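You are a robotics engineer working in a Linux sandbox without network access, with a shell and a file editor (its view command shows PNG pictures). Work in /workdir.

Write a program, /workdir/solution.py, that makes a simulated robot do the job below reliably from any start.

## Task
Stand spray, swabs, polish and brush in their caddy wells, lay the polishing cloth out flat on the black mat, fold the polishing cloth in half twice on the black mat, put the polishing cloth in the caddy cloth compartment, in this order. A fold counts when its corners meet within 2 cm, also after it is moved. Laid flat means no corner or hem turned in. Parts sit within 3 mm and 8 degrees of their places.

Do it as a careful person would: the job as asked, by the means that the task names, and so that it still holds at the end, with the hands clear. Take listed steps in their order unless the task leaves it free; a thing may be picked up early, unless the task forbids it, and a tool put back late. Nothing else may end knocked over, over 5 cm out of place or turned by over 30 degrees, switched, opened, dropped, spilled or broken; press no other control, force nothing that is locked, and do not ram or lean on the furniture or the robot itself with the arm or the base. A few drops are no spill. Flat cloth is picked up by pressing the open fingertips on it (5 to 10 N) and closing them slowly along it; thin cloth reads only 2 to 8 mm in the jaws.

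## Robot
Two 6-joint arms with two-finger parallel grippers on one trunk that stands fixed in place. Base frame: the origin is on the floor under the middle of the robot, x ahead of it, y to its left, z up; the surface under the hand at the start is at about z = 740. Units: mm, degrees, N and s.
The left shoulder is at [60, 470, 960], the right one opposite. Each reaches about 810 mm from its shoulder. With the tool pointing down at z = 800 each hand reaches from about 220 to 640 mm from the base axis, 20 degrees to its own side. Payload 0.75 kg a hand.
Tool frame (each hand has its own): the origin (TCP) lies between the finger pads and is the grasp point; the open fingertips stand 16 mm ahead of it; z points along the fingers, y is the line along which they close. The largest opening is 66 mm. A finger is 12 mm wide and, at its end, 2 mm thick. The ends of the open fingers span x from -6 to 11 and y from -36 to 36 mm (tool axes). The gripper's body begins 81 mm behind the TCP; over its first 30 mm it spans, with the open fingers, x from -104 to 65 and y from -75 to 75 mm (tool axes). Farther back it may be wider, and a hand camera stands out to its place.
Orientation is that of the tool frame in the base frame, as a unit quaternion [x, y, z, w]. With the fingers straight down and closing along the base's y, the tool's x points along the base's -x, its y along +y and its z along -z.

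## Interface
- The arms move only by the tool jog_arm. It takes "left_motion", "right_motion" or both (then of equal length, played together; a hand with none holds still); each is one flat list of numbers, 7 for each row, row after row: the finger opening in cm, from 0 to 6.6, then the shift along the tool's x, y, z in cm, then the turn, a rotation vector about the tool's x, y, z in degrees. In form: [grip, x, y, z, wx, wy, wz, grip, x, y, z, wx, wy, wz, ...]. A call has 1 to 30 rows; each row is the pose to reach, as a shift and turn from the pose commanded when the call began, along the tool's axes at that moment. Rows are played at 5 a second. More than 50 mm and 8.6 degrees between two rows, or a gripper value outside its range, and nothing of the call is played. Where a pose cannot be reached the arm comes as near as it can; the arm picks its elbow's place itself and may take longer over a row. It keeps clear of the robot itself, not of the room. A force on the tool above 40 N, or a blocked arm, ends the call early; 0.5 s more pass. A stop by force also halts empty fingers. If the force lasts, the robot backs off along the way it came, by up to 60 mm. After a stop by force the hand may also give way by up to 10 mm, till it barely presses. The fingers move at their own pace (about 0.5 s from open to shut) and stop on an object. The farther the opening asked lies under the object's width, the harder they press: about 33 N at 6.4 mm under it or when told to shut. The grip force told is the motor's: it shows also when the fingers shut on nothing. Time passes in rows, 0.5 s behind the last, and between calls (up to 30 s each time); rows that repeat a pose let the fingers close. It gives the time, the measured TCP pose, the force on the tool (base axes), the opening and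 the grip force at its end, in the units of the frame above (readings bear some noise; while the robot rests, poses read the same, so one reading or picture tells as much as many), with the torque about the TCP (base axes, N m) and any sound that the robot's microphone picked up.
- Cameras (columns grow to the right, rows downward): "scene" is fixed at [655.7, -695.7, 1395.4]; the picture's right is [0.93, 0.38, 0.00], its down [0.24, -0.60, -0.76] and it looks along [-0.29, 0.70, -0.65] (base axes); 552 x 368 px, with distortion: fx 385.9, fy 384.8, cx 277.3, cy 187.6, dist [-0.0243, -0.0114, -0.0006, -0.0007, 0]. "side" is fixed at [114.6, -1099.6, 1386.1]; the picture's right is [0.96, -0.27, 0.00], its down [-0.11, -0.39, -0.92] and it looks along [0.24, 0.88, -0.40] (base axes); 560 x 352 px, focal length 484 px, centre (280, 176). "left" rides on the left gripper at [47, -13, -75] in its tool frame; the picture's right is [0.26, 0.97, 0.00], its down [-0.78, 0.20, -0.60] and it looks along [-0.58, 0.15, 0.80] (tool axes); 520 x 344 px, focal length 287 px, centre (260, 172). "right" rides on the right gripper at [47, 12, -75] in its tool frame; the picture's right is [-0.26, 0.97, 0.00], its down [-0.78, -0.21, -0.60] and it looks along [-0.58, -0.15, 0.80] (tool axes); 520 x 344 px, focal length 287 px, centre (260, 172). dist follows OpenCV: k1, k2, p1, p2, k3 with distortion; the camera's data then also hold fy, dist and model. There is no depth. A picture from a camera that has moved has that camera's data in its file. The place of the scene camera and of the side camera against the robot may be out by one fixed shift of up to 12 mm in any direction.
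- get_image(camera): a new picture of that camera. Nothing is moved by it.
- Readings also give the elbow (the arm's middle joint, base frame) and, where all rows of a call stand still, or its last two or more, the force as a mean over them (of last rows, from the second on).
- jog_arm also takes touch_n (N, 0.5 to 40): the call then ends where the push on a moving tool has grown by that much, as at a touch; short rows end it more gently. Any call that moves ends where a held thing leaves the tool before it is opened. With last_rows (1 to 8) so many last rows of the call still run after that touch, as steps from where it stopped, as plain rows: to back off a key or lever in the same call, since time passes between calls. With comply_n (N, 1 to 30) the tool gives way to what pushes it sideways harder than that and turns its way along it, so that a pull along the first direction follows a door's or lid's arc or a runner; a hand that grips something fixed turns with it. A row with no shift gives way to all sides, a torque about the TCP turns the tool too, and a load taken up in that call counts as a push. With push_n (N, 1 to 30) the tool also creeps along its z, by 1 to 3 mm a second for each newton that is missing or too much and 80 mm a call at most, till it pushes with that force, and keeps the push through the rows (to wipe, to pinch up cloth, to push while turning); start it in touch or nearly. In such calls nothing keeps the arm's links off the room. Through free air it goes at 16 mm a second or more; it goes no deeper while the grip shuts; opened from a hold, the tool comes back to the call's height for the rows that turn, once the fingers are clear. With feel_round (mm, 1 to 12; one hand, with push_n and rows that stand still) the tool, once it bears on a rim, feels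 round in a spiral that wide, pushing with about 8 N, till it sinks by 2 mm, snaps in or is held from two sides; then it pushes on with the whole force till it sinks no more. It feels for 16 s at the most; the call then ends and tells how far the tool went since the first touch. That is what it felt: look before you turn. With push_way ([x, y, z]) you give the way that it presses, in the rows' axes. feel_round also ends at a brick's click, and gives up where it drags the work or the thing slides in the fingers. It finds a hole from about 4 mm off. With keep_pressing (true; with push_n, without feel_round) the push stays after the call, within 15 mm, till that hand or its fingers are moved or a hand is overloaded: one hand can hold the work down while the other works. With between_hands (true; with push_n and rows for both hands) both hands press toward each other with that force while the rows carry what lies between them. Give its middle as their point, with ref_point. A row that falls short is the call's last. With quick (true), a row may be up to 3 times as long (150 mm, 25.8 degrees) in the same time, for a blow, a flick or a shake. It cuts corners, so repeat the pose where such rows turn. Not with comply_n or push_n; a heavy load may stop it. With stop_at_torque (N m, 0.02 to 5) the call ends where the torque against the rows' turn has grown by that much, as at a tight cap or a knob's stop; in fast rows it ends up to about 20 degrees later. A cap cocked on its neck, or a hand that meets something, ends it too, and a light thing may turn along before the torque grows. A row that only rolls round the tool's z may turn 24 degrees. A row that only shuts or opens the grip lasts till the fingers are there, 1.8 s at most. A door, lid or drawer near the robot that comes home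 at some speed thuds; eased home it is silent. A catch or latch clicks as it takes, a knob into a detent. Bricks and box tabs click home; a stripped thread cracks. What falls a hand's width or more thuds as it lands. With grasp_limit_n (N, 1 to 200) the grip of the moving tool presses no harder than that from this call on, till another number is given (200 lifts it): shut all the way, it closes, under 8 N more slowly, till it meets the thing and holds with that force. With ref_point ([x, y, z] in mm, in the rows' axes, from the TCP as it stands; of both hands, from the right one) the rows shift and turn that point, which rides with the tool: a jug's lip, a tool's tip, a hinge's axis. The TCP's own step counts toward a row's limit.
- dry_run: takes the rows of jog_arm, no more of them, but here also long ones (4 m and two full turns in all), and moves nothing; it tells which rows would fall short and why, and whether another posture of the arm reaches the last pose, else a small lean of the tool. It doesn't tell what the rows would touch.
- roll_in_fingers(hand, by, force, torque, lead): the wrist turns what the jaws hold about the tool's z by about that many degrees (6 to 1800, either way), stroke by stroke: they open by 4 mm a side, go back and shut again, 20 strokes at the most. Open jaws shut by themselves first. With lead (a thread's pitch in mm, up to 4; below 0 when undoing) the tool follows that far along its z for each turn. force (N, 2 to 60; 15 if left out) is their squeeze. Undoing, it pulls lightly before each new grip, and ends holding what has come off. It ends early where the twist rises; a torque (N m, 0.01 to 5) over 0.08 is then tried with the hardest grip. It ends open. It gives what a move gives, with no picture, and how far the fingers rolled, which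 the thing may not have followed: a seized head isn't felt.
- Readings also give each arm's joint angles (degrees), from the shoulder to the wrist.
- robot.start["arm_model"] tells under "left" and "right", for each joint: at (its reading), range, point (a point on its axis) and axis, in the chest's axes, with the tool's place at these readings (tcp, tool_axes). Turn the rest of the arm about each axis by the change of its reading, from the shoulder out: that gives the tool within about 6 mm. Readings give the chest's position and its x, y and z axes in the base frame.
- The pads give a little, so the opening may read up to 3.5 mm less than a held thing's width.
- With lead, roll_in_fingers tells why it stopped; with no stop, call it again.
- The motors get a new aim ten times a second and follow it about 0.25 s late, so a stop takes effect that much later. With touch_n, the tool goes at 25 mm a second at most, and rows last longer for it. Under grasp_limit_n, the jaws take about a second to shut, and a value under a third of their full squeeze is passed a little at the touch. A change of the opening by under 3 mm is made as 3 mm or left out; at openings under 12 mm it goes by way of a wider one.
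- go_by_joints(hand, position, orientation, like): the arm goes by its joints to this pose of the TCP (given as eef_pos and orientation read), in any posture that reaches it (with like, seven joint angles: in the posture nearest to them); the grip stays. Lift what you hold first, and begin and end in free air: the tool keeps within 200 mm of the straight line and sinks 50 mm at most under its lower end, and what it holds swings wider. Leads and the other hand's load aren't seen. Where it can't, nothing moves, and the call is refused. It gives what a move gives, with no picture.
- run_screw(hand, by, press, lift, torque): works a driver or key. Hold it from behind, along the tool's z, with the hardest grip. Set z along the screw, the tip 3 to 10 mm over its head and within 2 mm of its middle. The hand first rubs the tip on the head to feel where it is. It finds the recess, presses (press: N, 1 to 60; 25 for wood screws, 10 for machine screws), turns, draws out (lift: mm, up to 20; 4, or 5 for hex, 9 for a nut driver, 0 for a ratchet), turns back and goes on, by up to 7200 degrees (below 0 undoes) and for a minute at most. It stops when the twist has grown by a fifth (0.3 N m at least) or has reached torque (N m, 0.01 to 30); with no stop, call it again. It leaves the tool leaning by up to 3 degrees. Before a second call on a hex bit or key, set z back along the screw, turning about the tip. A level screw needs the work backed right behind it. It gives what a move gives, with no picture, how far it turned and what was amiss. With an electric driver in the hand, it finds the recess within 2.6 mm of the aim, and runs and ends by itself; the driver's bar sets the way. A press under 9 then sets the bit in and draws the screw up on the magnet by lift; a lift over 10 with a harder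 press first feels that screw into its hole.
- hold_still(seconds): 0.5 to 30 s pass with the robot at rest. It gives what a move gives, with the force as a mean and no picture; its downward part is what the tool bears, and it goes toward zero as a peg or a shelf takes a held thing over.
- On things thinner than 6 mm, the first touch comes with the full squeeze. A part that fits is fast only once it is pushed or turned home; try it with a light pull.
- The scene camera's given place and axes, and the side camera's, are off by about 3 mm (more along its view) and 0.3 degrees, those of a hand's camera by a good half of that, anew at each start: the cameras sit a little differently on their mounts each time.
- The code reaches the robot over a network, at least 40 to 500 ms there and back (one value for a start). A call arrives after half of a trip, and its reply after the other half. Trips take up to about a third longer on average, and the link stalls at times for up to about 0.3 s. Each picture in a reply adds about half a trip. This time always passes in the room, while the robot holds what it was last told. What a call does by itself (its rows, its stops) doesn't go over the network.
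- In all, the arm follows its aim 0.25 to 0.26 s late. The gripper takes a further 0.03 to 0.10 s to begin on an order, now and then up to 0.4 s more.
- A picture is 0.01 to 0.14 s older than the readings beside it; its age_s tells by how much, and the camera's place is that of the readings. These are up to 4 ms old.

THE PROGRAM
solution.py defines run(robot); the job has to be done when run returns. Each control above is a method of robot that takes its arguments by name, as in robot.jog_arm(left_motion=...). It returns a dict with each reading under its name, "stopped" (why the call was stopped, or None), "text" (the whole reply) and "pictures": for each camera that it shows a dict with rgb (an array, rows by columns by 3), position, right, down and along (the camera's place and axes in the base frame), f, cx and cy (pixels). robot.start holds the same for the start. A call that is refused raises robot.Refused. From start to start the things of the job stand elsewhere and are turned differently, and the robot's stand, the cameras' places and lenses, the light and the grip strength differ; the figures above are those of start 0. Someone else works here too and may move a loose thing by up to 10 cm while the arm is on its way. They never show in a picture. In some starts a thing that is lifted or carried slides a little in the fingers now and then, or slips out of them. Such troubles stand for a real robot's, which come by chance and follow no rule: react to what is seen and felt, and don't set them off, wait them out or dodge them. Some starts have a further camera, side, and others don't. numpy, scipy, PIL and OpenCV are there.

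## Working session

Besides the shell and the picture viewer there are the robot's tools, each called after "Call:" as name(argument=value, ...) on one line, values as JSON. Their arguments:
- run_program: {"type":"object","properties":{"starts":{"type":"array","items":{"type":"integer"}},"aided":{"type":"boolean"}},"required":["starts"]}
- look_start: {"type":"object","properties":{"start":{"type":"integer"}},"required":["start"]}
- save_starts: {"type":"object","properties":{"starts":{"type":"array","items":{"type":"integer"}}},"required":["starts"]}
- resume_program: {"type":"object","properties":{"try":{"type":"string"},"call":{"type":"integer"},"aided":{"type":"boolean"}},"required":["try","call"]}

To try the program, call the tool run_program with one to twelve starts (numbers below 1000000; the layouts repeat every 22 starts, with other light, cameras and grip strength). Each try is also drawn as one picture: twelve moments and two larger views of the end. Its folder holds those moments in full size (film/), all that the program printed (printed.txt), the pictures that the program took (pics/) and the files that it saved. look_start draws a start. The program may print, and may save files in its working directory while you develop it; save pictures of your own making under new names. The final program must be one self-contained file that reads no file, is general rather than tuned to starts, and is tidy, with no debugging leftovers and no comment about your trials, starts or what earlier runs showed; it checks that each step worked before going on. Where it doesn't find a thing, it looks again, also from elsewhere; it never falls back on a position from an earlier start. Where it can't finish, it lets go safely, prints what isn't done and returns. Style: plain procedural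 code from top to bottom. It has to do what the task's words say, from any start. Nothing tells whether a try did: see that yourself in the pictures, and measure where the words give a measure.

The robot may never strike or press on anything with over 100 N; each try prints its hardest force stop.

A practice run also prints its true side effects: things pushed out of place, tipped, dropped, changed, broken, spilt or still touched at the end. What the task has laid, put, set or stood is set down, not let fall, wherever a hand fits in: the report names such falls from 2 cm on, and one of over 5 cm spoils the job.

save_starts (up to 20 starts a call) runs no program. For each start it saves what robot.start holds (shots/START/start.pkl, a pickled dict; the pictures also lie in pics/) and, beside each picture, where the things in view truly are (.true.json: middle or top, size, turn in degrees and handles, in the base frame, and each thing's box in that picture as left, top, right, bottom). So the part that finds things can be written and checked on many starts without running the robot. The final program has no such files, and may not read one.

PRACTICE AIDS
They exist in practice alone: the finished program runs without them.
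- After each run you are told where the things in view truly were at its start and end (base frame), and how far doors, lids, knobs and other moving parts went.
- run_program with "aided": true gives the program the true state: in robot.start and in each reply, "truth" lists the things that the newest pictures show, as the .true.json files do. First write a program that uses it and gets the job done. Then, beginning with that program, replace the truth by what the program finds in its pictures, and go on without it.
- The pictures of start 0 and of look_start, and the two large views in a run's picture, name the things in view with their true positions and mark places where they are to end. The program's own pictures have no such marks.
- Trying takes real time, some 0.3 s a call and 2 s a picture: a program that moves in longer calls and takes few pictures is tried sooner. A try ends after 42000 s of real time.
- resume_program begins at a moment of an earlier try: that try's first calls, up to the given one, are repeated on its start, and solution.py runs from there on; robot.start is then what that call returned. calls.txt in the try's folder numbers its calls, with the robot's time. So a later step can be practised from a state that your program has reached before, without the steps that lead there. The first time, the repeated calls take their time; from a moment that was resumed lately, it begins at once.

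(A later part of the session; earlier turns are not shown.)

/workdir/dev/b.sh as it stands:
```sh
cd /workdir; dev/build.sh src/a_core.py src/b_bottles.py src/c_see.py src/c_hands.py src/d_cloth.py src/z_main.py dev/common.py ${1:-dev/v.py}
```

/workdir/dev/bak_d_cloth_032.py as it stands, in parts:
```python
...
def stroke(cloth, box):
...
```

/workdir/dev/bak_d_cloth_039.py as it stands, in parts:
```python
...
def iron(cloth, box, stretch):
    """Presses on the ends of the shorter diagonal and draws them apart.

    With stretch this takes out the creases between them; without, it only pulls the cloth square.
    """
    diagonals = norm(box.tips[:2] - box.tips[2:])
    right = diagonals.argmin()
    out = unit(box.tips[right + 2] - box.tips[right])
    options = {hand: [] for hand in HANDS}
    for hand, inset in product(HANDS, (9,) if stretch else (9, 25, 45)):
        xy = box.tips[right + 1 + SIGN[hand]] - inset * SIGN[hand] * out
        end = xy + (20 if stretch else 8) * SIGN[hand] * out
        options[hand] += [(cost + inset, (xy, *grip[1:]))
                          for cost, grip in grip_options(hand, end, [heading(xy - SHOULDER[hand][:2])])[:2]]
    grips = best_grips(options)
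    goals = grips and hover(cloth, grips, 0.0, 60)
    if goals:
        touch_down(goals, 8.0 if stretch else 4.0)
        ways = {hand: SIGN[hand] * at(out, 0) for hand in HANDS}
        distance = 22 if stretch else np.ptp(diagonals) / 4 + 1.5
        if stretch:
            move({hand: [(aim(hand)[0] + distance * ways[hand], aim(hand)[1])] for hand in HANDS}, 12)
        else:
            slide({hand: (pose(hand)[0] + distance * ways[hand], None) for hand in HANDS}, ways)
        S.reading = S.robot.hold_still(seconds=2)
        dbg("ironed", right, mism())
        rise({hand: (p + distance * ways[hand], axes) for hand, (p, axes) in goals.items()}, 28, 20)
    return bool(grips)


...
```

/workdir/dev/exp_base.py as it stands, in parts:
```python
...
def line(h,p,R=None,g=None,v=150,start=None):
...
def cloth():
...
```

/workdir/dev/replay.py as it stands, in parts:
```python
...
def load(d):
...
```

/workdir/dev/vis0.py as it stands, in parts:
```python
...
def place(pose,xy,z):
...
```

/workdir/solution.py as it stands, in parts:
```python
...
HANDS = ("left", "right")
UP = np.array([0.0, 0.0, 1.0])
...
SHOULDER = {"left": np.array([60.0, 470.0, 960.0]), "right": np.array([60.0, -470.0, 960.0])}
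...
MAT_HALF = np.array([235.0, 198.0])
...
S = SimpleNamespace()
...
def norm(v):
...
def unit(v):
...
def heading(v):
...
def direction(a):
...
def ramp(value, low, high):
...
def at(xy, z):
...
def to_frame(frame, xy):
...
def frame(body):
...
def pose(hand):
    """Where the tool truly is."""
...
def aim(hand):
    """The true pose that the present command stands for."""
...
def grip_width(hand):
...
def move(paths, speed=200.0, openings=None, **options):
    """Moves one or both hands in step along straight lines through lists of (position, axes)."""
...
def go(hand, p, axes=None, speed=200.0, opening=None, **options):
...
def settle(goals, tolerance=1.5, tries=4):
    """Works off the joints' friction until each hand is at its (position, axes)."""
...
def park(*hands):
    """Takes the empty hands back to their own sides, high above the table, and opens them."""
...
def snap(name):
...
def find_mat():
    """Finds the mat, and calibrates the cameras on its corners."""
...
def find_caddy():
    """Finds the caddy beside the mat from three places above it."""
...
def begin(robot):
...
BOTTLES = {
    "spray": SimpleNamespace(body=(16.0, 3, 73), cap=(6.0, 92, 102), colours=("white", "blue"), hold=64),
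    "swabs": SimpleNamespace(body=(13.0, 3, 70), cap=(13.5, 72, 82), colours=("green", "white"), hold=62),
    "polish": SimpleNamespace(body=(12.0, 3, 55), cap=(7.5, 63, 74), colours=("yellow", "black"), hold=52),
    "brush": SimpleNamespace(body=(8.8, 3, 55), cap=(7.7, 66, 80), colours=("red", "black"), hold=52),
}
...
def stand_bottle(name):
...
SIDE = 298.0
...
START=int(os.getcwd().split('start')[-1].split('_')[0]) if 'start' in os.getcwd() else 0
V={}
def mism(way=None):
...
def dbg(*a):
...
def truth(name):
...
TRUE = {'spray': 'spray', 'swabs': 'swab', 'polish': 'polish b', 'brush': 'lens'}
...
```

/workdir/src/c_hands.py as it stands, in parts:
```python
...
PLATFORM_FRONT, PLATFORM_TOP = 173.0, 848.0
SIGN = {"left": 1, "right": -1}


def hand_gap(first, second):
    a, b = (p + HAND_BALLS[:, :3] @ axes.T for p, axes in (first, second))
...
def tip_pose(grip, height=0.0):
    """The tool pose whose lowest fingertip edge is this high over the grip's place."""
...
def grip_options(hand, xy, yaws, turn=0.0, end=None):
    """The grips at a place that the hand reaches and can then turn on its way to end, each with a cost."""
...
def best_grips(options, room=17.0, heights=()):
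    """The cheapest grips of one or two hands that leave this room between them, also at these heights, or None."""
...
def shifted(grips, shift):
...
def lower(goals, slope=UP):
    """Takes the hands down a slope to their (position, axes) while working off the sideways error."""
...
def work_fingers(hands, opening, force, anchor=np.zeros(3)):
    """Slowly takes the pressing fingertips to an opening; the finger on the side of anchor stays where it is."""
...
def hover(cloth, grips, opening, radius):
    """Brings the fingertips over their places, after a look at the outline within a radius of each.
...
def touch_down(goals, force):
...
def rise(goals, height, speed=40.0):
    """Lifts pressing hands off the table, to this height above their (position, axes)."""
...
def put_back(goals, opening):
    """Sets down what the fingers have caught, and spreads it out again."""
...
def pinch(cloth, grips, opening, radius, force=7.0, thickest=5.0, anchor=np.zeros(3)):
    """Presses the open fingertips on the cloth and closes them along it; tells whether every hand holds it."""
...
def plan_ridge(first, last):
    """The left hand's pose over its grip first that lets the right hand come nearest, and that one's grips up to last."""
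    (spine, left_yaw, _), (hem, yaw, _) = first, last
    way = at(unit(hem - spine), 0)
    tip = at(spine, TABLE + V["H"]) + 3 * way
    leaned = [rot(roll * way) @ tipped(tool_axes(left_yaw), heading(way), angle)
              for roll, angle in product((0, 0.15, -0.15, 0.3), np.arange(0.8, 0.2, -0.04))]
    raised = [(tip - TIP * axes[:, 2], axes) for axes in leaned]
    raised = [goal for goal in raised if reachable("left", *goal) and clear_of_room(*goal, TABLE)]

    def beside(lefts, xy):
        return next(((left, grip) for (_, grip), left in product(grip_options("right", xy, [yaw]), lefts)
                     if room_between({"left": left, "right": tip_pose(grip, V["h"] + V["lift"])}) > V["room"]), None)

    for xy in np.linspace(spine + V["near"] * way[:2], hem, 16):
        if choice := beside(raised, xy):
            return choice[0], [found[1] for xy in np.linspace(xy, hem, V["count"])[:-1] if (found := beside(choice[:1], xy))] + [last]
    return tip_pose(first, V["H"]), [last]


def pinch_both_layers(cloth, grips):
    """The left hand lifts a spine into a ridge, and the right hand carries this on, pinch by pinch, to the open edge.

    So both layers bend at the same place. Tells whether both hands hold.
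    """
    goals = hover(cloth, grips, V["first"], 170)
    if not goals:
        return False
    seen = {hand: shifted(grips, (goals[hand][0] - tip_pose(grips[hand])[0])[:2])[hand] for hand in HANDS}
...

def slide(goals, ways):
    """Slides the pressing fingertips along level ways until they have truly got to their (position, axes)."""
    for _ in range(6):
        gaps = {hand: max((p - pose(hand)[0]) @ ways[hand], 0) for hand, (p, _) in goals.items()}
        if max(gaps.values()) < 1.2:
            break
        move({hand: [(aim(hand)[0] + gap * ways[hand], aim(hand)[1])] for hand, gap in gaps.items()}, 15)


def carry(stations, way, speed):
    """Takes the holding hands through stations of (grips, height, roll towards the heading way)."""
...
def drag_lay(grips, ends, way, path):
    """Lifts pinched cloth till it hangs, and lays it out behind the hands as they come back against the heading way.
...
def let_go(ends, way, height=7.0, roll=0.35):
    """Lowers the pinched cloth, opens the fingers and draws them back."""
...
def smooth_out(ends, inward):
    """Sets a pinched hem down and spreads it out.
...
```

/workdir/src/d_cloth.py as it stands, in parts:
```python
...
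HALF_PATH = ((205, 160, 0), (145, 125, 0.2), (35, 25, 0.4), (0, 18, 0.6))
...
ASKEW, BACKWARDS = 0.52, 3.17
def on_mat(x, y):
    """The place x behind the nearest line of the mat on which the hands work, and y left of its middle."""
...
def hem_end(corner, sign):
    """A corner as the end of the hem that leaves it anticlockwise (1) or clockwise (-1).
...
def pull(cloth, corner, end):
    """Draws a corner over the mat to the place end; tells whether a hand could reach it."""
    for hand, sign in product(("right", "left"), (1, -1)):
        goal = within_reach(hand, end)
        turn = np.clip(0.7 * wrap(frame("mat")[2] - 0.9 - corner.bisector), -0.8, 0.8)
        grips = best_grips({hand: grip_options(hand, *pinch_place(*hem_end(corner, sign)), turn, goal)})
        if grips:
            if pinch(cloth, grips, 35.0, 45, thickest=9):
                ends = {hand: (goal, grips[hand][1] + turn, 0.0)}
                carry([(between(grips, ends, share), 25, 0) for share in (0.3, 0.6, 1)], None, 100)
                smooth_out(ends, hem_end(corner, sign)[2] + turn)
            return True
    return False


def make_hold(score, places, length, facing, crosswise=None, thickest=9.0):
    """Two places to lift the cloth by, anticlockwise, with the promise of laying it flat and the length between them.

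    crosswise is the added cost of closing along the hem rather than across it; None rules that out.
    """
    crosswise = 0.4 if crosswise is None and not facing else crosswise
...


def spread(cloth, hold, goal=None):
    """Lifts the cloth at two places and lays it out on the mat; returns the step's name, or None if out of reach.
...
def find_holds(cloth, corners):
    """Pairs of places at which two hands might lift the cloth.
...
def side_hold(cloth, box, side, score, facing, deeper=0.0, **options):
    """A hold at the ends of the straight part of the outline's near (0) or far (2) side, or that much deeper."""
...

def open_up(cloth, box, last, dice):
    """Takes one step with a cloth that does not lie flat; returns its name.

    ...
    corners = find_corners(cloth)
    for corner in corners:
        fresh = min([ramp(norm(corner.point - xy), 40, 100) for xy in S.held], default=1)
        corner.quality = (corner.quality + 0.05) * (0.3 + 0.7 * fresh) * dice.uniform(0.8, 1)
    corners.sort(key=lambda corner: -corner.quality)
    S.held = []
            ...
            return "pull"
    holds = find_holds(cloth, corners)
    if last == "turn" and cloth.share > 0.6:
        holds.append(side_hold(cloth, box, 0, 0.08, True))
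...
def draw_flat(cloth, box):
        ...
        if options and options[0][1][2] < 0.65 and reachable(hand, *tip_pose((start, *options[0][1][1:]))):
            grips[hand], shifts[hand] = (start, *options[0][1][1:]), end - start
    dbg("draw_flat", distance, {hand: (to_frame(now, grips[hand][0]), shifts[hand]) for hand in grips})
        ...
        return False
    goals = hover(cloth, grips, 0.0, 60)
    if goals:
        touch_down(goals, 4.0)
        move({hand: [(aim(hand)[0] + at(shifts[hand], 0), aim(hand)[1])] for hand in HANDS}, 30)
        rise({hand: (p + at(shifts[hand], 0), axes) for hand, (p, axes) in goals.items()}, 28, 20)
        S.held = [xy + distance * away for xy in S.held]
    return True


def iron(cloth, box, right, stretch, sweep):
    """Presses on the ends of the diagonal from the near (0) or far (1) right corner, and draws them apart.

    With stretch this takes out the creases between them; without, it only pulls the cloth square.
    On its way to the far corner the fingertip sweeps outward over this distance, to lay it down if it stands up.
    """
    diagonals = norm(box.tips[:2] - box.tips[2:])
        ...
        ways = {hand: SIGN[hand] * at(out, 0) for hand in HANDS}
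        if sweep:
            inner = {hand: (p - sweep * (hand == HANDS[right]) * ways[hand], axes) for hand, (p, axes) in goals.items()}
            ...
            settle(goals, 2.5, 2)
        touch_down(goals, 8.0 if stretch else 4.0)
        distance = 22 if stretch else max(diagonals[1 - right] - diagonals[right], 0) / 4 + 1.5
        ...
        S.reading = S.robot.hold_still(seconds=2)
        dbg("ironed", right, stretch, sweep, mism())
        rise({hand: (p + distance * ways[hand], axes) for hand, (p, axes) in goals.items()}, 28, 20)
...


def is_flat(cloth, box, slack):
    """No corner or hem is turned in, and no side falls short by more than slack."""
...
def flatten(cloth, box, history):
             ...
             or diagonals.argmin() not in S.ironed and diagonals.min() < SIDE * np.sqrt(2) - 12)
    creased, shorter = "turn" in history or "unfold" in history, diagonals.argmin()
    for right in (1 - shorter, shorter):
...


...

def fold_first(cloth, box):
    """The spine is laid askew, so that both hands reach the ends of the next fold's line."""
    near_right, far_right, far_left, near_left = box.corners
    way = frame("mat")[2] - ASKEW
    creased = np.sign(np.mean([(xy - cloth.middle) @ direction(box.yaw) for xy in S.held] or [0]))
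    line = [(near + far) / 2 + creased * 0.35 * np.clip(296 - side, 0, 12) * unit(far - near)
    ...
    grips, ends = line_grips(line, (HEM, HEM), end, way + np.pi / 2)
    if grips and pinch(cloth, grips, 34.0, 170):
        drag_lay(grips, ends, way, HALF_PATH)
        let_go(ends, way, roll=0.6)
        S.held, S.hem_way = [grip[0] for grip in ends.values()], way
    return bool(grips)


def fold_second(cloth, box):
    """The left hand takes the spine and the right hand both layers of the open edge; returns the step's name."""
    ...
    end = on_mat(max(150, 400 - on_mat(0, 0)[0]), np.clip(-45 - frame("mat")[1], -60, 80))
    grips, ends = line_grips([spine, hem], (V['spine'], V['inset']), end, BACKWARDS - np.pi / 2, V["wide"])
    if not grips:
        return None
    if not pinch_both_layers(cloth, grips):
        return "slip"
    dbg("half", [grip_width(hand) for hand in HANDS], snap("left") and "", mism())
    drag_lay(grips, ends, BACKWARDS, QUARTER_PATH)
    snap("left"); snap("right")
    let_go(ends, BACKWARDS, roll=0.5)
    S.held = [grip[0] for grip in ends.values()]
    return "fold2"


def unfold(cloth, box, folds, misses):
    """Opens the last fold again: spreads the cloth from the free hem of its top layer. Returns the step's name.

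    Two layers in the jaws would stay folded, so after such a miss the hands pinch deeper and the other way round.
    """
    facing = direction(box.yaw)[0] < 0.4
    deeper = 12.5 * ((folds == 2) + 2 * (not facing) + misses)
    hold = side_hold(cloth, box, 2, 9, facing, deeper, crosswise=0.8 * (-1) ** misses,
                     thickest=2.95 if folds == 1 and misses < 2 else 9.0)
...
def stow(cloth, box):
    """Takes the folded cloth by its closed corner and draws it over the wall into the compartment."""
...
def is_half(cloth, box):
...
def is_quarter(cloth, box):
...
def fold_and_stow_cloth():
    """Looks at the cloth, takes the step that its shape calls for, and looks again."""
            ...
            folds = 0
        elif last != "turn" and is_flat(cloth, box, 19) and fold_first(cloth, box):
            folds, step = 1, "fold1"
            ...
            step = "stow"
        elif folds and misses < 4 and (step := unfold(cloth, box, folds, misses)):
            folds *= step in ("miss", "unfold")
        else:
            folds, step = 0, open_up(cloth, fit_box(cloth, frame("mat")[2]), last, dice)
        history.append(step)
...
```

```bash
cd /workdir && grep -hE "ironed|SEE (draw|iron)" runs/040_start151/dbg.txt runs/040_start152/dbg.txt runs/040_start143/dbg.txt | sed -E 's/\|.*//' | cut -c1-130; sed -n '/^def move/,/^def snap/p' src/a_core.py
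```

```text
[217 t300] SEE draw s0.97 298x306 S290,298,267,294 d16,3,3,0 h10 o0.96 D243,290,296,288,419,369 top16 
[357 t524] SEE draw s1.00 306x300 S291,289,291,296 d4,2,3,9 h7 o0.98 D277,289,296,281,413,394 top23 
[380 t554] ironed 1 False 45 D272,293,294,290,417,395 top22
[405 t588] SEE iron s1.00 302x303 S290,292,290,293 d3,5,9,8 h2 o0.99 D275,291,292,291,416,396 top22 
[681 t1038] SEE draw s0.90 277x301 S263,293,272,294 d3,4,1,1 h6 o0.89 D258,241,291,288,391,373 top13 
[822 t1263] SEE draw s0.98 298x303 S288,286,289,295 d7,5,2,7 h7 o0.97 D287,284,276,295,408,400 top12 
[841 t1291] ironed 1 True 45 D287,288,284,295,410,406 top12
[856 t1312] SEE iron s1.00 300x302 S286,293,291,293 d7,5,4,7 h3 o0.98 D288,282,285,294,408,405 top12 
[217 t311] SEE draw s0.97 304x300 S293,286,255,296 d10,4,1,29 h4 o0.96 D250,292,287,281,418,364 top16 
[358 t533] SEE draw s0.98 305x302 S290,289,277,296 d5,9,1,7 h6 o0.96 D263,290,295,279,411,386 top22 
[383 t563] ironed 1 False 45 D269,293,294,282,420,384 top22
[408 t597] SEE iron s0.98 302x303 S286,288,286,296 d4,6,8,2 h3 o0.97 D271,287,296,286,420,385 top23 
[593 t876] SEE draw s0.98 299x301 S287,286,282,297 d5,6,7,6 h4 o0.96 D269,289,297,276,411,387 top23 
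[615 t904] ironed 1 False 45 D264,296,296,285,417,388 top23
[640 t938] SEE iron s0.99 302x302 S287,288,288,297 d5,6,9,3 h3 o0.98 D272,287,297,286,419,389 top23 
[162 t265] SEE draw s0.99 303x301 S291,285,291,295 d9,2,3,5 h4 o0.98 D288,288,284,296,415,402 top11 
[177 t288] ironed 1 True 0 D298,295,297,298,416,424 top6
[202 t326] SEE iron s0.99 308x301 S295,296,294,293 d4,0,1,0 h4 o0.98 D293,291,297,293,409,422 top8 
[378 t620] SEE draw s0.91 275x303 S264,291,265,298 d4,4,2,8 h4 o0.90 D241,238,288,292,379,373 top11 
[521 t854] SEE draw s1.00 302x302 S286,295,285,297 d3,5,8,7 h3 o0.99 D272,287,296,284,411,394 top19 
[544 t885] ironed 1 False 45 D272,292,297,286,417,394 top19
[569 t922] SEE iron s1.00 300x305 S287,301,287,297 d3,5,6,2 h3 o0.98 D276,288,296,288,419,392 top19 
def move(paths, speed=200.0, openings=None, **options):
    """Moves one or both hands in step along straight lines through lists of (position, axes)."""
    rows = {hand: [] for hand in paths}
    now = {hand: aim(hand) for hand in paths}
    for goals in zip(*paths.values()):
        goals = dict(zip(paths, goals))
        turns = {hand: rotvec(goals[hand][1] @ now[hand][1].T) for hand in paths}
        count = max(max(norm(goals[hand][0] - now[hand][0]) / (speed / 5), norm(turns[hand]) / 0.125)
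                    for hand in paths)
        for hand, (p, axes) in now.items():
            opening = float((openings or {}).get(hand, S.opening[hand]))
            for s in np.linspace(0, 1, int(count) + 2)[1:]:
                rows[hand].append((p + s * (goals[hand][0] - p), rot(s * turns[hand]) @ axes, opening))
        now = goals
    return play(rows, **options)


def go(hand, p, axes=None, speed=200.0, opening=None, **options):
    axes = aim(hand)[1] if axes is None else axes
    openings = None if opening is None else {hand: opening}
    return move({hand: [(np.asarray(p, float), axes)]}, speed, openings, **options)


def settle(goals, tolerance=1.5, tries=4):
    """Works off the joints' friction until each hand is at its (position, axes)."""
    for _ in range(tries):
        if all(norm(pose(hand)[0] - goal[0]) < tolerance for hand, goal in goals.items()):
            break
        for hand in goals:
            rebase(hand, 0.85, 0.5)
        move({hand: [goal] for hand, goal in goals.items()})


def set_grip(hand, opening, rows=3, **options):
    play({hand: [(*aim(hand), opening)] * rows}, **options)


def travel(hand, p, axes, clear, speed=200.0, opening=None):
    """Goes to a pose by way of the height clear."""
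    p0, axes0 = aim(hand)
    path = [(at(p0, clear), axes0)] if p0[2] < clear - 5 else []
    path += [(at(p, clear), axes)] if p[2] < clear - 5 else []
    stopped = move({hand: path + [(p, axes)]}, speed, None if opening is None else {hand: opening})
    if not stopped:
        rebase(hand, 0.4, 0.3)
    return stopped


def park(*hands):
    """Takes the empty hands back to their own sides, high above the table, and opens them."""
    paths = {}
    for hand in hands:
        p, axes = aim(hand)
        side = np.sign(SHOULDER[hand][1])
        inward = at(unit(SHOULDER[hand][:2] - p[:2]), 0) * 25 * (norm(SHOULDER[hand][:2] - p[:2]) > 500)
        paths[hand] = [(at(p + inward, max(p[2], TABLE + 160)), axes),
                       (np.array([330.0, side * 340, TABLE + 290]), tool_axes(-side * 0.45))]
    move(paths, openings={hand: OPEN for hand in hands})


# ---------------------------------------------------------------- cameras

def finger_free(hand, opening, shape):
    """The pixels of a hand camera that its fingers do not cover."""
    a = np.array([263 - 1.45 * opening, 107 - 0.36 * opening])
    b = np.array([263 + 1.40 * opening, 107 + 0.35 * opening])
    shut = OPEN - opening
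    fingers = [[a + [8, -8], [0, np.interp(opening, [40, 66], [104, 84])], [0, 344],
                [56 + 2.9 * shut, 344], a + [9, 30]],
               [b + [0, -9], [520, 208 - 0.27 * shut], [520, 344], [371 - 1.9 * shut, 344], b + [-19, 20]]]
    free = np.ones(shape, np.float32)
    for outline in fingers:
        cv2.fillPoly(free, [np.round(outline).astype(np.int32)], 0)
    return free if hand == "left" else np.ascontiguousarray(free[:, ::-1])


def make_view(name, picture):
    rgb = (picture["rgb"] * S.balance[name]).astype(np.float32)
    mean = rgb.mean(2) + 10
    view = SimpleNamespace(
        name=name, raw=picture["rgb"], rgb=rgb, light=mean, colourful=(rgb.max(2) - rgb.min(2)) / mean,
        warm=(rgb[..., 0] - rgb[..., 2]) / mean, free=np.ones(mean.shape, np.float32),
        f=np.array([picture["f"], picture.get("fy", picture["f"])]),
        centre=np.array([picture["cx"], picture["cy"]]) - 0.5, dist=picture.get("dist", np.zeros(5)),
        given=(np.array(picture["position"], float), Rotation.from_matrix(
            np.array([picture["right"], picture["down"], picture["along"]]).T).as_matrix()))
    if name in HANDS:
        view.q = joints(name)
        view.free = finger_free(name, grip_width(name), mean.shape)
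        if grip_width(name) > OPEN - 1:
            # the mounts vary, so pixels next to the grey fingers count only once they have shown a colour
            S.lit[name] = np.maximum(S.lit[name], view.free * (view.colourful > 0.45) * (mean > 100))
            view.free = np.maximum(cv2.erode(view.free, np.ones((33, 11))), cv2.erode(S.lit[name], np.ones((3, 3))))
    view.p, view.axes = camera_pose(view, S.x)
    return view


def camera_pose(view, x, play_in_joints=0.0):
    own = x[SLOT[view.name]]
    p, axes = view.given
    p, axes = p + axes @ own[-3:], axes @ rot(own[-6:-3])
    return offset_pose(view.name, view.q, own[:6] + play_in_joints, p, axes) if view.name in HANDS else (p, axes)


def project(view, points, camera=None):
    p, axes = camera or (view.p, view.axes)
    local = (points - p) @ axes
    depth = np.maximum(local[..., 2], 1.0)
    x, y = local[..., 0] / depth, local[..., 1] / depth
    k1, k2, p1, p2, k3 = view.dist
    r = np.minimum(x * x + y * y, 1.5)
    radial = 1 + r * (k1 + r * (k2 + r * k3))
    return np.stack([x * radial + 2 * p1 * x * y + p2 * (r + 2 * x * x),
                     y * radial + p1 * (r + 2 * y * y) + 2 * p2 * x * y], -1) * view.f + view.centre


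def sample(image, pixels, order=1):
    return map_coordinates(image, [pixels[..., 1], pixels[..., 0]], order=order, mode="constant")


def table_grid(centre, half, step):
    xs, ys = (np.arange(c - h, c + h + step / 2, step) for c, h in zip(centre, half))
    return np.stack(np.meshgrid(xs, ys, indexing="ij"), -1)


def view_pose(hand, target, distance, yaw=None, row=0.0):
    """The steepest reachable pose whose camera sees the target from this distance.

    row turns the line of sight from the picture's middle towards its top (radians).
    """
    place, along = HAND_CAMERA[hand]
    sight = place + distance * unit(along + row * np.array([0.78, 1.3 * -along[1], 0.6]))
    yaw = heading(target - SHOULDER[hand]) if yaw is None else yaw
    for lean in np.radians(np.arange(-24, 40, 4)):
        axes = leaning(hand, target, yaw, lean)
        if reachable(hand, target - axes @ sight, axes):
            return target - axes @ sight, axes
    return None


# ---------------------------------------------------------------- mat, caddy and self-calibration

def outline(half, step):
    """Points on a rectangle's sides, with their outward normals."""
    points, normals = [], []
    for normal in np.array([[1.0, 0], [-1, 0], [0, 1], [0, -1]]):
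        length = half @ np.abs(normal[::-1])
        for s in np.linspace(6 - length, length - 6, int(2 * length / step)):
            points.append(normal * half + s * normal[::-1])
            normals.append(normal)
    return np.array(points), np.array(normals)


def landmarks(view):
    """Edge points of mat, caddy and wells: rows of x, y, normal, z and kind (0 mat, 1 caddy, 2 well)."""
    points, normals = outline(MAT_HALF + 0.3, 10)
    rows = [np.c_[points, normals, np.full(len(points), TABLE), np.zeros(len(points))]]
    points, normals = outline(CADDY_HALF - 0.4, 7)
    wall_seen = ((to_frame(frame("caddy"), view.p) - points) * normals).sum(1) > 0
    rows.append(np.c_[points, normals, np.where(wall_seen, TABLE, CADDY_TOP), np.ones(len(points))])
    normals = direction(np.arange(24) * np.pi / 12).T
    for name, (x, y, radius) in WELLS.items():
        if name not in S.filled:
            rows.append(np.c_[[x, y] + radius * normals, normals, np.full(24, CADDY_TOP), np.full(24, 2)])
    return np.vstack(rows if S.caddy_known else rows[:1])


def landmark_points(marks, x, shift=0.0):
    xy = marks[:, :2] + shift
    return at(np.where(marks[:, 5:] == 0, from_frame(x[SLOT["mat"]], xy), from_frame(x[SLOT["caddy"]], xy)),
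              marks[:, 4])


def landmark_pixels(view, marks, x, camera):
    """The landmarks' pixels and their outward normals in the picture."""
    pixels = project(view, landmark_points(marks, x), camera)
    along = project(view, landmark_points(marks, x, marks[:, [3, 2]] * [-1, 1]), camera) - pixels
    return pixels, unit(along[:, ::-1] * [-1, 1])


def strongest_step(profiles, allowed, offsets, least):
    """Sub-pixel place of the best rising step in each profile (sampled at half pixels)."""
    rise = np.where(allowed, profiles[:, 8:-4] - profiles[:, 4:-8], 0)
    offsets = offsets[6:-6]
    peak = (rise >= np.roll(rise, 1, 1)) & (rise >= np.roll(rise, -1, 1))
    score = peak * np.minimum(rise, 3 * least + 0.2 * rise) * (1 - 0.5 * (offsets / offsets[-1]) ** 2)
    best = score[:, 1:-1].argmax(1) + 1
    rows = np.arange(len(rise))
    a, b, c = rise[rows, best - 1], rise[rows, best], rise[rows, best + 1]
    found = (score[rows, best] > least) & (a > 0) & (c > 0)
    return found, offsets[best] + 0.5 * np.clip((a - c) / (2 * (a - 2 * b + c) - 1e-6), -0.5, 0.5)


def measure_landmarks(view, marks, x, camera, span):
    """Searches across each edge; returns which could be seen, which were found, and where."""
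    pixels, normals = landmark_pixels(view, marks, x, camera)
    offsets = np.arange(-span - 3, span + 3.1, 0.5)
    lines = pixels[:, None] + normals[:, None] * offsets[:, None]
    kind = marks[:, 5:]
    red, light = sample(view.rgb[..., 0], lines), sample(view.light, lines)
    profiles = np.where(kind == 0, red, np.where(kind == 1, red - sample(view.rgb[..., 2], lines), 2 * light))
    free, grey = sample(view.free, lines) > 0.99, sample(view.colourful, lines) < 0.35
    outside = np.where(kind == 2, grey[:, 12:] & (light[:, 12:] < 190), sample(view.warm, lines)[:, 10:-2] > 0.15)
    found, shift = strongest_step(profiles, free[:, :-12] & free[:, 12:] & grey[:, :-12] & outside, offsets, 15)
    return free.all(1), found, pixels + normals * shift[:, None], normals


def jacobian(function, x, steps):
    base = function(x)
    return base, np.array([(function(x + step) - base) / step.sum() for step in np.diag(steps)]).T


def robust_fit(residual, x, prior, covariance, noise, outlier, rounds=3):
    """Gauss-Newton fit with a Gaussian prior; returns the estimate and its covariance."""
    information = np.linalg.inv(covariance)
    steps = 0.01 * np.sqrt(np.diag(covariance))
    for _ in range(rounds):
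        r, slope = jacobian(residual, x, steps)
        weighted = slope.T / (1 + (r / outlier) ** 2) / noise ** 2
        hessian = weighted @ slope + information
        x = x - np.linalg.solve(hessian, weighted @ r + information @ (x - prior))
    return x, np.linalg.inv(hessian)


def coarse_turn(view, marks):
    """The turn of a hand camera that best lays the landmarks on the picture's edges."""
    pixels, normals = landmark_pixels(view, marks, S.x, None)
    near = (np.abs(pixels - view.centre) < view.centre + 60).all(1) & (marks[:, 5] < 2)
    points, normals = landmark_points(marks, S.x)[near][::2], normals[near][::2]
    pivot = forward(view.name, view.q)[0]
    steps = np.radians(np.arange(-9, 9.1, 1.0))
    turns = np.stack(np.meshgrid(steps, steps, steps), -1).reshape(-1, 3)
    pixels = project(view, (points - pivot) @ rot(turns) + pivot)
    colour = cv2.GaussianBlur(np.clip(view.warm, 0.1, 0.4) / 0.3, (0, 0), 2)
    grey = cv2.GaussianBlur((view.colourful < 0.3).astype(np.float32), (0, 0), 2)
    inner, outer = pixels - 3 * normals, pixels + 3 * normals
    fit = (sample(colour, outer, 0) - sample(colour, inner, 0)) * sample(grey, inner, 0) - 0.1
    score = (fit * sample(view.free, inner, 0) * sample(view.free, outer, 0)).sum(1) - 10 * norm(turns)
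    turn = rot(turns[score.argmax()])
    return pivot + turn @ (view.p - pivot), turn @ view.axes


def calibrate(view):
    """Refines the state and the view's pose from the edges in it; notes which share of them fits."""
    marks = landmarks(view)
    size = len(S.x)
    prior = np.r_[S.x, np.zeros(6)]
    covariance = np.diag(np.r_[np.zeros(size), np.full(6, JOINT_PLAY ** 2)])
    covariance[:size, :size] = S.covariance
    camera, spans = (view.p, view.axes), (7, 4, 2.5)
    if view.name not in S.calibrated:
        camera, spans = coarse_turn(view, marks) if view.name in HANDS else camera, (12, 7, 4, 2.5)
    x = prior
    for span in spans:
        seen, found, pixels, normals = measure_landmarks(view, marks, x, camera, span)

        def residual(v):
            predicted = project(view, landmark_points(marks[found], v), camera_pose(view, v, v[size:]))
            return ((predicted - pixels[found]) * normals[found]).sum(1)

        if span == 12:
            x, _ = robust_fit(residual, x, prior, covariance, 4.0, 100.0, 2)
        x, fitted = robust_fit(residual, x, prior, covariance, span / 3, span / 5)
        camera = camera_pose(view, x, x[size:])
    good = found.copy()
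    good[found] = np.abs(residual(x)) < 1.0
    view.hits = [int((good & (marks[:, 5] == kind)).sum()) for kind in range(3)]
    view.expected = [int((seen & (marks[:, 5] == kind)).sum()) for kind in range(3)]
    view.surprise = (x - prior) @ np.linalg.solve(covariance, x - prior)
    view.fits = good.sum() >= max(15, 0.3 * seen.sum()) and view.surprise < 60
    if not view.fits and sum(view.expected) > 20: dbg("cal", view.name, view.hits, view.expected, view.surprise, view.fits)
    if view.fits:
        S.x, S.covariance = x[:size], fitted[:size, :size]
        view.p, view.axes = camera
        S.calibrated.add(view.name)
        if not S.caddy_known:
            balance_white(view)
    return view


def balance_white(view):
    """Takes the mat's grey as the camera's neutral colour."""
    pixels = project(view, at(from_frame(frame("mat"), table_grid((0, 0), MAT_HALF - 15, 10)), TABLE))
    pixels = pixels[(sample(view.free, pixels) > 0.99) & (sample(view.colourful, pixels) < 0.35)]
    if len(pixels) > 50:
        grey = np.array([np.median(sample(view.rgb[..., k], pixels)) for k in range(3)])
        S.balance[view.name] = S.balance[view.name] * grey.mean() / grey


def snap(name):
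```

```bash
cd /workdir && for f in a_core b_bottles c_see c_hands d_cloth z_main; do cp src/$f.py dev/bak_${f}_040.py; done; python3 - <<'E'
import re
p='src/c_hands.py'; s=open(p).read()
a=s.index('def pinch_both_layers'); b=s.index('def slide(')
s=s[:a]+'''def pinch_spine(goal, outward):
    """The left hand pinches a fold; where it gets the top layer alone, it tries again wider and farther out."""
    p, axes = goal
    for opening, shift in ((35.0, V["off"]), (V["again"], 3))[:V["tries"]]:
        left = {"left": (p + shift * outward, axes)}
        go("left", left["left"][0] + 28 * UP, axes, 80, opening)
        touch_down(left, 6.0)
        work_fingers(left, 0.0, 6.0)
        dbg("shut", grip_width("left"), mism())
        if V["least"] < grip_width("left") < 9.5:
            rise(left, 22)
            return True
        put_back(left, opening + 6)
    return False


def walk_ridge(stations):
    """The right hand closes on a ridge at each of these grips in turn; tells whether it ends up holding two layers.

    A thicker reading shows that a layer has buckled beside the ridge.
    """
    p, axes = tip_pose(stations[0], RIDGE + HOP + 2)
    go("right", p - 26 * axes[:, 2], axes, 80, 40.0)
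    for grip in stations:
        right, last = {"right": tip_pose(grip, RIDGE)}, grip is stations[-1]
        go("right", *tip_pose(grip, RIDGE + HOP + 2), 60)
        lower(right)
        settle(right)
        dbg("air", pose("right")[0] - right["right"][0], snap("right") and "")
        work_fingers(right, 0.0 if last else 3.0, 0)
        dbg("step", grip_width("right"), snap("right") and "", mism())
        buckled = grip_width("right") > 4.9 or last and V["spoil"]
        if last and not buckled and grip_width("right") > 2.8:
            return True
        rise(right, HOP)
        work_fingers(right, 40.0, 0)
        if buckled:
            break
    go("right", *tip_pose(stations[-1], 55), 60)
    return False


def pinch_both_layers(cloth, grips):
    """The left hand lifts a spine into a ridge, and the right hand carries this on, pinch by pinch, to the open edge.

    So both layers bend at the same place. Returns None if both hands hold, else the kind of failure.
    """
    goals = hover(cloth, grips, 35.0, 170)
    if not goals:
        return "miss"
    seen = {hand: shifted(grips, (goals[hand][0] - tip_pose(grips[hand])[0])[:2])[hand] for hand in HANDS}
    way = at(unit(seen["right"][0] - seen["left"][0]), 0)
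    raised, stations = plan_ridge(*seen.values())
    go("right", aim("right")[0] + 25 * way + 10 * UP)
    if not pinch_spine(goals["left"], -way):
        return "miss"
    go("left", *raised, 40)
    settle({"left": raised}, 2.5, 2)
    dbg("TRY tip", int(np.degrees(np.arccos(-raised[1][2, 2]))), [int(norm(xy - seen["left"][0])) for xy, _, lean in stations], mism())
    if walk_ridge(stations):
        return None
    put_back({"left": goals["left"]}, 62.0)
    return "slip"


'''+s[b:]
s=s.replace('V["H"]','28').replace('V["h"] + V["lift"])}) > V["room"]','RIDGE + HOP)}) > 22').replace('V["near"]','40').replace('V["count"]','4')
s=s.replace('SIGN = {"left": 1, "right": -1}\n','SIGN = {"left": 1, "right": -1}\n# height of the fingertips when they close on a ridge, and how much higher they move along it\nRIDGE, HOP = 15.0, 12.0\n')
open(p,'w').write(s)

p='src/d_cloth.py'; s=open(p).read()
s=s.replace('''def make_hold(''','''def unroll(cloth, corner, way):
    """Draws the cloth from a blunt tip towards the heading way, so that a corner rolled under there comes out.

    Tells whether a hand could reach it.
    """
    xy, shift = corner.point + V["depth"] * direction(corner.bisector), at(V["far"] * direction(way), 0)
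    for hand in sorted(HANDS, key=lambda hand: norm(xy - SHOULDER[hand][:2])):
        if V["how"] == "pinch":
            grips = best_grips({hand: grip_options(hand, xy, [way + np.pi / 2, way - np.pi / 2])})
            if grips and pinch(cloth, grips, 35.0, 90, thickest=9):
                carry([(shifted(grips, -0.3 * shift[:2]), 62, 0)], None, 60)
                dbg("TRY lifted", mism())
                carry([(shifted(grips, shift[:2]), 25, 0)], None, 40)
                let_go(shifted(grips, shift[:2]), way + np.pi)
        elif grips := best_grips({hand: grip_options(hand, xy, [heading(xy - SHOULDER[hand][:2])])}):
            stroke(cloth, grips, {hand: shift})
        if grips:
            return True
    return False


def make_hold(''',1)
s=s.replace('''    goals = hover(cloth, grips, 0.0, 60)
    if goals:
        touch_down(goals, 4.0)
        move({hand: [(aim(hand)[0] + at(shifts[hand], 0), aim(hand)[1])] for hand in HANDS}, 30)
        rise({hand: (p + at(shifts[hand], 0), axes) for hand, (p, axes) in goals.items()}, 28, 20)
        S.held =''','''    if stroke(cloth, grips, shifts):
        S.held =''').replace("(start, *options[0][1][1:]), end - start","(start, *options[0][1][1:]), at(end - start, 0)")
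# iron without sweep
s=s.replace("def iron(cloth, box, right, stretch, sweep):","def iron(cloth, box, right, stretch):").replace("    On its way to the far corner the fingertip sweeps outward over this distance, to lay it down if it stands up.\n","")
a=s.index("        if sweep:"); b=s.index("        touch_down(goals, 8.0"); s=s[:a]+s[b:]
s=s.replace('right, stretch, sweep, mism())','right, stretch, mism())')
a=s.index("    creased, shorter ="); b=s.index("    return None\n\n\n# ------",a)
s=s[:a]+'''    right = diagonals.argmin()
    if slack and S.ironed.count(right) < 2 and iron(cloth, box, right, True):
        return "iron"
    if np.ptp(diagonals) > 30 and iron(cloth, box, right, False):
        return "iron"
'''+s[b:]
s=s.replace("(V['spine'], V['inset']), end, BACKWARDS - np.pi / 2, V[\"wide\"])","(7.0, 17.0), end, BACKWARDS - np.pi / 2, 8.0)")
s=s.replace('''    if not pinch_both_layers(cloth, grips):
        return "slip"
''','''    if failure := pinch_both_layers(cloth, grips):
        return failure
''')
s=s.replace('''def fold_first(cloth, box):
    """The spine is laid askew, so that both hands reach the ends of the next fold's line."""
    near_right, far_right, far_left, near_left = box.corners
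    way = frame("mat")[2] - ASKEW
''','''def spine_place():
    """The first fold's middle and the heading to its hems: askew, so that both hands reach the next fold's line."""
    way = frame("mat")[2] - ASKEW
    middle = on_mat(np.clip(410 - on_mat(0, 0)[0], 135, 150), np.clip(-50 - frame("mat")[1], -24, -12))
    return middle - SIDE / 4 * direction(way), way


def fold_first(cloth, box):
    """Lifts the cloth by the middles of its side hems and lays it down doubled; returns the step's name."""
    near_right, far_right, far_left, near_left = box.corners
    end, way = spine_place()
''')
s=re.sub(r'    end = on_mat\(np.clip\(410.*\n','',s)
s=s.replace('''    if grips and pinch(cloth, grips, 34.0, 170):
        drag_lay(grips, ends, way, HALF_PATH)
        let_go(ends, way, roll=0.6)
        S.held, S.hem_way = [grip[0] for grip in ends.values()], way
    return bool(grips)
''','''    if not grips:
        return None
    if not pinch(cloth, grips, 34.0, 170):
        return "miss"
    drag_lay(grips, ends, way, HALF_PATH)
    let_go(ends, way, roll=0.6)
    S.held, S.hem_way = [grip[0] for grip in ends.values()], way
    return "fold1"


def lay_again(cloth, box):
    """Lifts the doubled cloth by the ends of its spine and lays it out afresh; returns the step's name."""
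    end, way = spine_place()
    hold = side_hold(cloth, box, 0, 9, True, V["deeper"], crosswise=V["cross"])
    hold.length = SIDE - 3
    step = spread(cloth, hold, (end + (V["deeper"] - 8) * direction(way), way))
    if step == "spread":
        S.hem_way, step = way, "again"
    return step
''')
s=s.replace('''    for corner in corners:
        fresh = min([ramp(norm(corner.point - xy), 40, 100) for xy in S.held], default=1)
''','''    for corner in corners:
        fresh = min([ramp(norm(corner.point - xy), 40, 100) for xy in S.held], default=1)
        corner.blunt = corner.quality < 0.75
''')
s=s.replace('''    holds = find_holds(cloth, corners)
''','''    if last in ("pull", "unroll") and history.count("unroll") < 2:
        pulled = min(corners, key=lambda corner: norm(corner.point - S.pulled))
        for corner in corners:
            if abs((pulled.index - corner.index) % len(cloth.edge) - SIDE + 15) < 35:
                way = heading(pulled.point - corner.point) + V["angle"]
                if corner.blunt and unroll(cloth, corner, way):
                    return "unroll"
                break
    holds = find_holds(cloth, corners)
''')
s=s.replace('''                smooth_out(ends, hem_end(corner, sign)[2] + turn)
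''','''                smooth_out(ends, hem_end(corner, sign)[2] + turn)
            S.pulled = goal
''')
s=s.replace("def open_up(cloth, box, last, dice):","def open_up(cloth, box, history, last, dice):").replace('frame("mat")[2]), last, dice)','frame("mat")[2]), history, last, dice)')
a=s.index('        elif last != "turn" and is_flat'); b=s.index('        elif folds and misses < 4')
s=s[:a]+'''        elif last != "turn" and is_flat(cloth, box, 19) and (step := fold_first(cloth, box)):
            folds = 1
        elif folds and last in ("fold1", "again") and misses < 2 and is_half(cloth, box) and (step := fold_second(cloth, box)):
            folds = 2 if step == "fold2" else 1
            V.update(off=0, tries=2, least=2.6, spoil=0)
        elif last in ("fold2", "stow") and is_quarter(cloth, box) and stow(cloth, box):
            step = "stow"
        elif folds == 1 and (last in ("slip", "unfold") or is_half(cloth, box)) and history.count("again") < 4 and (step := lay_again(cloth, box)):
            pass
'''+s[b:]
open(p,'w').write(s)
p='src/c_hands.py'; s=open(p).read()
s=s.replace('''def slide(''','''def stroke(cloth, grips, shifts):
    """Presses the shut fingertips on the cloth and draws it along by each hand's shift; tells whether it was there."""
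    goals = hover(cloth, grips, 0.0, 80)
    if goals:
        touch_down(goals, 4.0)
        move({hand: [(aim(hand)[0] + shifts[hand], aim(hand)[1])] for hand in goals}, 30)
        rise({hand: (p + shifts[hand], axes) for hand, (p, axes) in goals.items()}, 28, 20)
    return bool(goals)


def slide(''')
open(p,'w').write(s)
E
cat > dev/v.py <<'E'
A=[151+22*(1+k//2)+k%2 for k in range(12)]
B=[(154+2,154+11)[k%2]+22*(k//2)+440 for k in range(12)]
STARTS=A+B
def variant(k):
    V.update(steps=12,off=0,tries=2,least=2.6,spoil=0,again=50.0,deeper=-13.0,cross=None,depth=50,far=55,how='press',angle=1.3)
    if k<12:
        v=[dict(),dict(angle=0.8),dict(depth=75,far=70),dict(how='pinch',depth=48,far=45),dict(angle=1.7),dict(how='pinch',depth=42,far=30,angle=1.0)][k//2]
    else:
        k-=12
        v=[dict(off=-8),dict(off=-8,again=36.0),dict(off=-8,least=0.7,spoil=1),dict(off=-8,least=0.7,spoil=1,deeper=-4.0,cross=-0.8),dict(spoil=1),dict(spoil=1,deeper=-4.0,cross=-0.8)][k//2]
    V.update(v); dbg('variant',v)
def stop_here(history,cloth,box):
    return history[-1:] in (['fold2'],['turn']) or START in A and history[-1:]==['fold1']
def run(robot):
    begin(robot); variant(STARTS.index(START))
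    park(*HANDS); find_mat(); find_caddy(); snap('scene')
    near={n:truth(TRUE[n]) and (np.abs(to_frame(frame('mat'),truth(TRUE[n])['centre']))<MAT_HALF+45).all() for n in BOTTLES}
    for n in BOTTLES:
        if near[n]: stand_bottle(n)
    fold_and_stow_cloth()
E
sh dev/b.sh; python3 -c "
exec(open('dev/v.py').read().split('def variant')[0]); print(A,B)"; cat dev/m.sh; ls dev/mock*; python3 -m pyflakes solution.py 2>&1 | head
```

```text
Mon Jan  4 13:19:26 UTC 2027
[173, 174, 195, 196, 217, 218, 239, 240, 261, 262, 283, 284] [596, 605, 618, 627, 640, 649, 662, 671, 684, 693, 706, 715]
cd /workdir; sh dev/b.sh $V >/dev/null; sed -i "s/^STARTS=/STARTS=[$(echo $@ | tr ' ' ,)]+/" solution.py; python dev/t_mock.py $@ 2>&1 | cut -c1-170 | head -${H:-40}; sh dev/b.sh $V
dev/mock.py
python3.13: No module named pyflakes
```

```bash
cd /workdir && sed -i 's/    hold.length = SIDE - 3$/    hold.length = SIDE - 3 - 18 * (V["cross"] is not None)/' src/d_cloth.py && cat dev/t_mock.py | cut -c1-200 | head -40; cat > dev/t_c3c.py <<'E'
import pickle,numpy as np
O={**pickle.load(open('view/c3a.pkl','rb')),**pickle.load(open('view/c3b.pkl','rb'))}; n=np.linalg.norm; out=''
for name in sorted({k[0] for k in O if k[1]=='pull'},key=lambda s:int(s[4:])%22):
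    cl,cs,T,_=O[name,'pull']; cs=sorted(cs,key=lambda c:-c.quality); p=min(cs,key=lambda c:n(c.point-T[2,:2])); N=len(cl.edge)
    c=next((c for c in cs if abs((p.index-c.index)%N-298+15)<35),None)
    out+=f" {int(name[4:])%22}:{c and int(n(c.point-T[3,:2]))}{'!' if c and c.quality<0.75 else ''}"
    if c and c.quality<0.75: out+='(%d)'%np.degrees((c.bisector-np.arctan2(*(p.point-c.point)[::-1])))
print(out)
E
python3 dev/t_c3c.py
```

```text
"""offline check of the cloth stage: perfect arms, drawn pictures, scripted cloth"""
exec(open('dev/mock.py').read())
import cv2,time,traceback
OUT={}
for s,n,lo,edge,*_ in pickle.load(open('view/corners.pkl','rb')): OUT.setdefault(int(s),[]).append(edge)
CAM={'left':([47,-13,-75],[0.26,0.97,0],[-0.78,0.2,-0.6],[-0.58,0.15,0.8]),'right':([47,12,-75],[-0.26,0.97,0],[-0.78,-0.21,-0.6],[-0.58,-0.15,0.8])}
for st in [int(a) for a in sys.argv[1:]] or [0,2,3,9,11,17,20]:
    os.getcwd=lambda:f'start{st}'
    G={}; exec(compile(open('/workdir/solution.py').read(),'sol','exec'),G); m,T=setup(G,st); S=G['S']; print('==',st); t0=time.time()
    W={'poly':OUT.get(st,OUT[0])[0]}
    def fm(): t=T['black mat']; S.x[30:33]=[*t['top'][:2],np.radians(t['yaw']+90)]; S.x[33:36]=[*G['from_frame'](S.x[30:33],(0,345)),S.x[32]]
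    def get_image(camera):
        pic=dict(m.start['pictures'][camera])
        if camera in CAM:
            p,a=m.P[camera]; pic.update(position=p+a@CAM[camera][0],**{k:a@v for k,v in zip(('right','down','along'),CAM[camera][1:])})
        v=G['make_view'](camera,pic); im=np.full(pic['rgb'].shape,70,np.uint8); poly=W['poly']
        poly=np.concatenate([np.linspace(a,b,8) for a,b in zip(poly,np.roll(poly,-1,0))])
        cv2.fillPoly(im,[np.int32(G['project'](v,G['at'](poly,742)).clip(-5000,5000)*16)],(110,180,240),shift=4); pic['rgb']=im
        return {'pictures':{camera:pic}}
    m.get_image=get_image
    def rect(xy,yaw,d,w): return G['from_frame'](np.r_[xy,yaw],[(0,-w/2),(d,-w/2),(d,w/2),(0,w/2)])
    def hook(name,after):
        f=G[name]
        def g(*a,**k):
            r=f(*a,**k); after(r,*a); return r
        G[name]=g
    def laid(r,grips,ends,way,path,*a):
        mid=np.mean([e[0] for e in ends.values()],0); L=path[0][0]
        print('   laid',L,*[np.r_[g[0],np.degrees(g[1:])].astype(int).tolist() for g in grips.values()])
        W['poly']=rect(mid-6*G['direction'](way),way,*(((286,149) if np.linalg.norm(ends['left'][0]-ends['right'][0])<200 else (272,296) if len(G['_OUT'])%2 else (286,296)) if L>300 else (149,149) if 
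    hook('drag_lay',laid)
    hook('stow',lambda r,*a:(print('   stow',r,[o for o in G['_OUT'] if 'route' in o][-1][8:]),W.update(poly=rect(G['from_frame'](S.x[33:36],(-75,-40)),S.x[35],150,150))))
    hook('pull',lambda r,*a:r and (print('   pull'),W.update(poly=OUT.get(st,OUT[0])[1])))
    hook('draw_flat',lambda r,*a:r and (print('   draw',end=''),W.update(poly=rect(G['on_mat'](25,15),S.x[32],297,297))))
    hook('iron',lambda r,c,b,*a:print('   iron',r,*a,end=''))
    G.update(calibrate=lambda v:v,find_mat=fm,tcloth=lambda:0,truth=lambda n:None,mism=lambda *a:'',local=lambda *a:'',find_caddy=lambda:0,stand_bottle=lambda n:0,checkpoint=lambda *a,**k:0)
    m.r['text']=''
    try: G['_run'](m)
    except Exception as e: print('  EXC',repr(e),[f.lineno for f in traceback.extract_tb(e.__traceback__)])
    print('   t',int(m.r['time_s']),'calls',m.n,'cpu',int(time.time()-t0)); open('view/mock.txt','w').write('\n'.join(G['_OUT']))
 0:2 0:2 0:2 0:2 1:4 1:4 2:1 2:1 2:3 3:5 3:5 4:3 4:2 5:4 5:3 6:1 6:2 7:5 7:7 8:0 8:0 9:7 9:4 10:5 10:6 11:1 11:1 11:1 12:2 12:2!(27) 13:2 13:2 14:4 14:3 15:4 15:2 16:1 16:1 17:3 17:2 18:1 18:1 19:26!(30) 19:26!(21) 19:32!(31) 19:31!(35) 20:25!(23) 20:20!(19) 20:24!(25) 20:23!(23) 21:5 21:4 21:5
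```

```bash
cd /workdir && python3 - <<'E'
p='src/d_cloth.py'; s=open(p).read()
s=s.replace('def unroll(cloth, corner, way):','def unroll(cloth, corner, hem):')
s=s.replace('''    xy, shift = corner.point + V["depth"] * direction(corner.bisector),''','''    way = hem + V["angle"]
    xy, shift = corner.point + V["depth"] * direction(hem + 0.85),''')
s=s.replace('''                way = heading(pulled.point - corner.point) + V["angle"]
                if corner.blunt and unroll(cloth, corner, way):''','''                if corner.blunt and unroll(cloth, corner, heading(pulled.point - corner.point)):''')
s=s.replace("corner.quality < 0.75","corner.quality < 0.72")
open(p,'w').write(s)
E
H=40 sh dev/m.sh 19 11
```

```text
== 19
   pull
   laid 360 [302, 31, -82, 0] [395, -225, 117, 0]
   draw   laid 205 [435, 74, -95, 0] [410, -211, 84, 0]
   laid 190 [336, -51, -34, 24] [440, -122, -34, -4]
   t 280 calls 183 cpu 3
== 11
   pull
   laid 360 [320, 29, -91, 0] [340, -247, 101, 0]
   draw   laid 205 [437, 75, -93, 0] [422, -211, 86, 0]
   laid 190 [343, -53, -32, 24] [449, -121, -32, -4]
   t 280 calls 183 cpu 3
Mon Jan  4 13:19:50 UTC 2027
```

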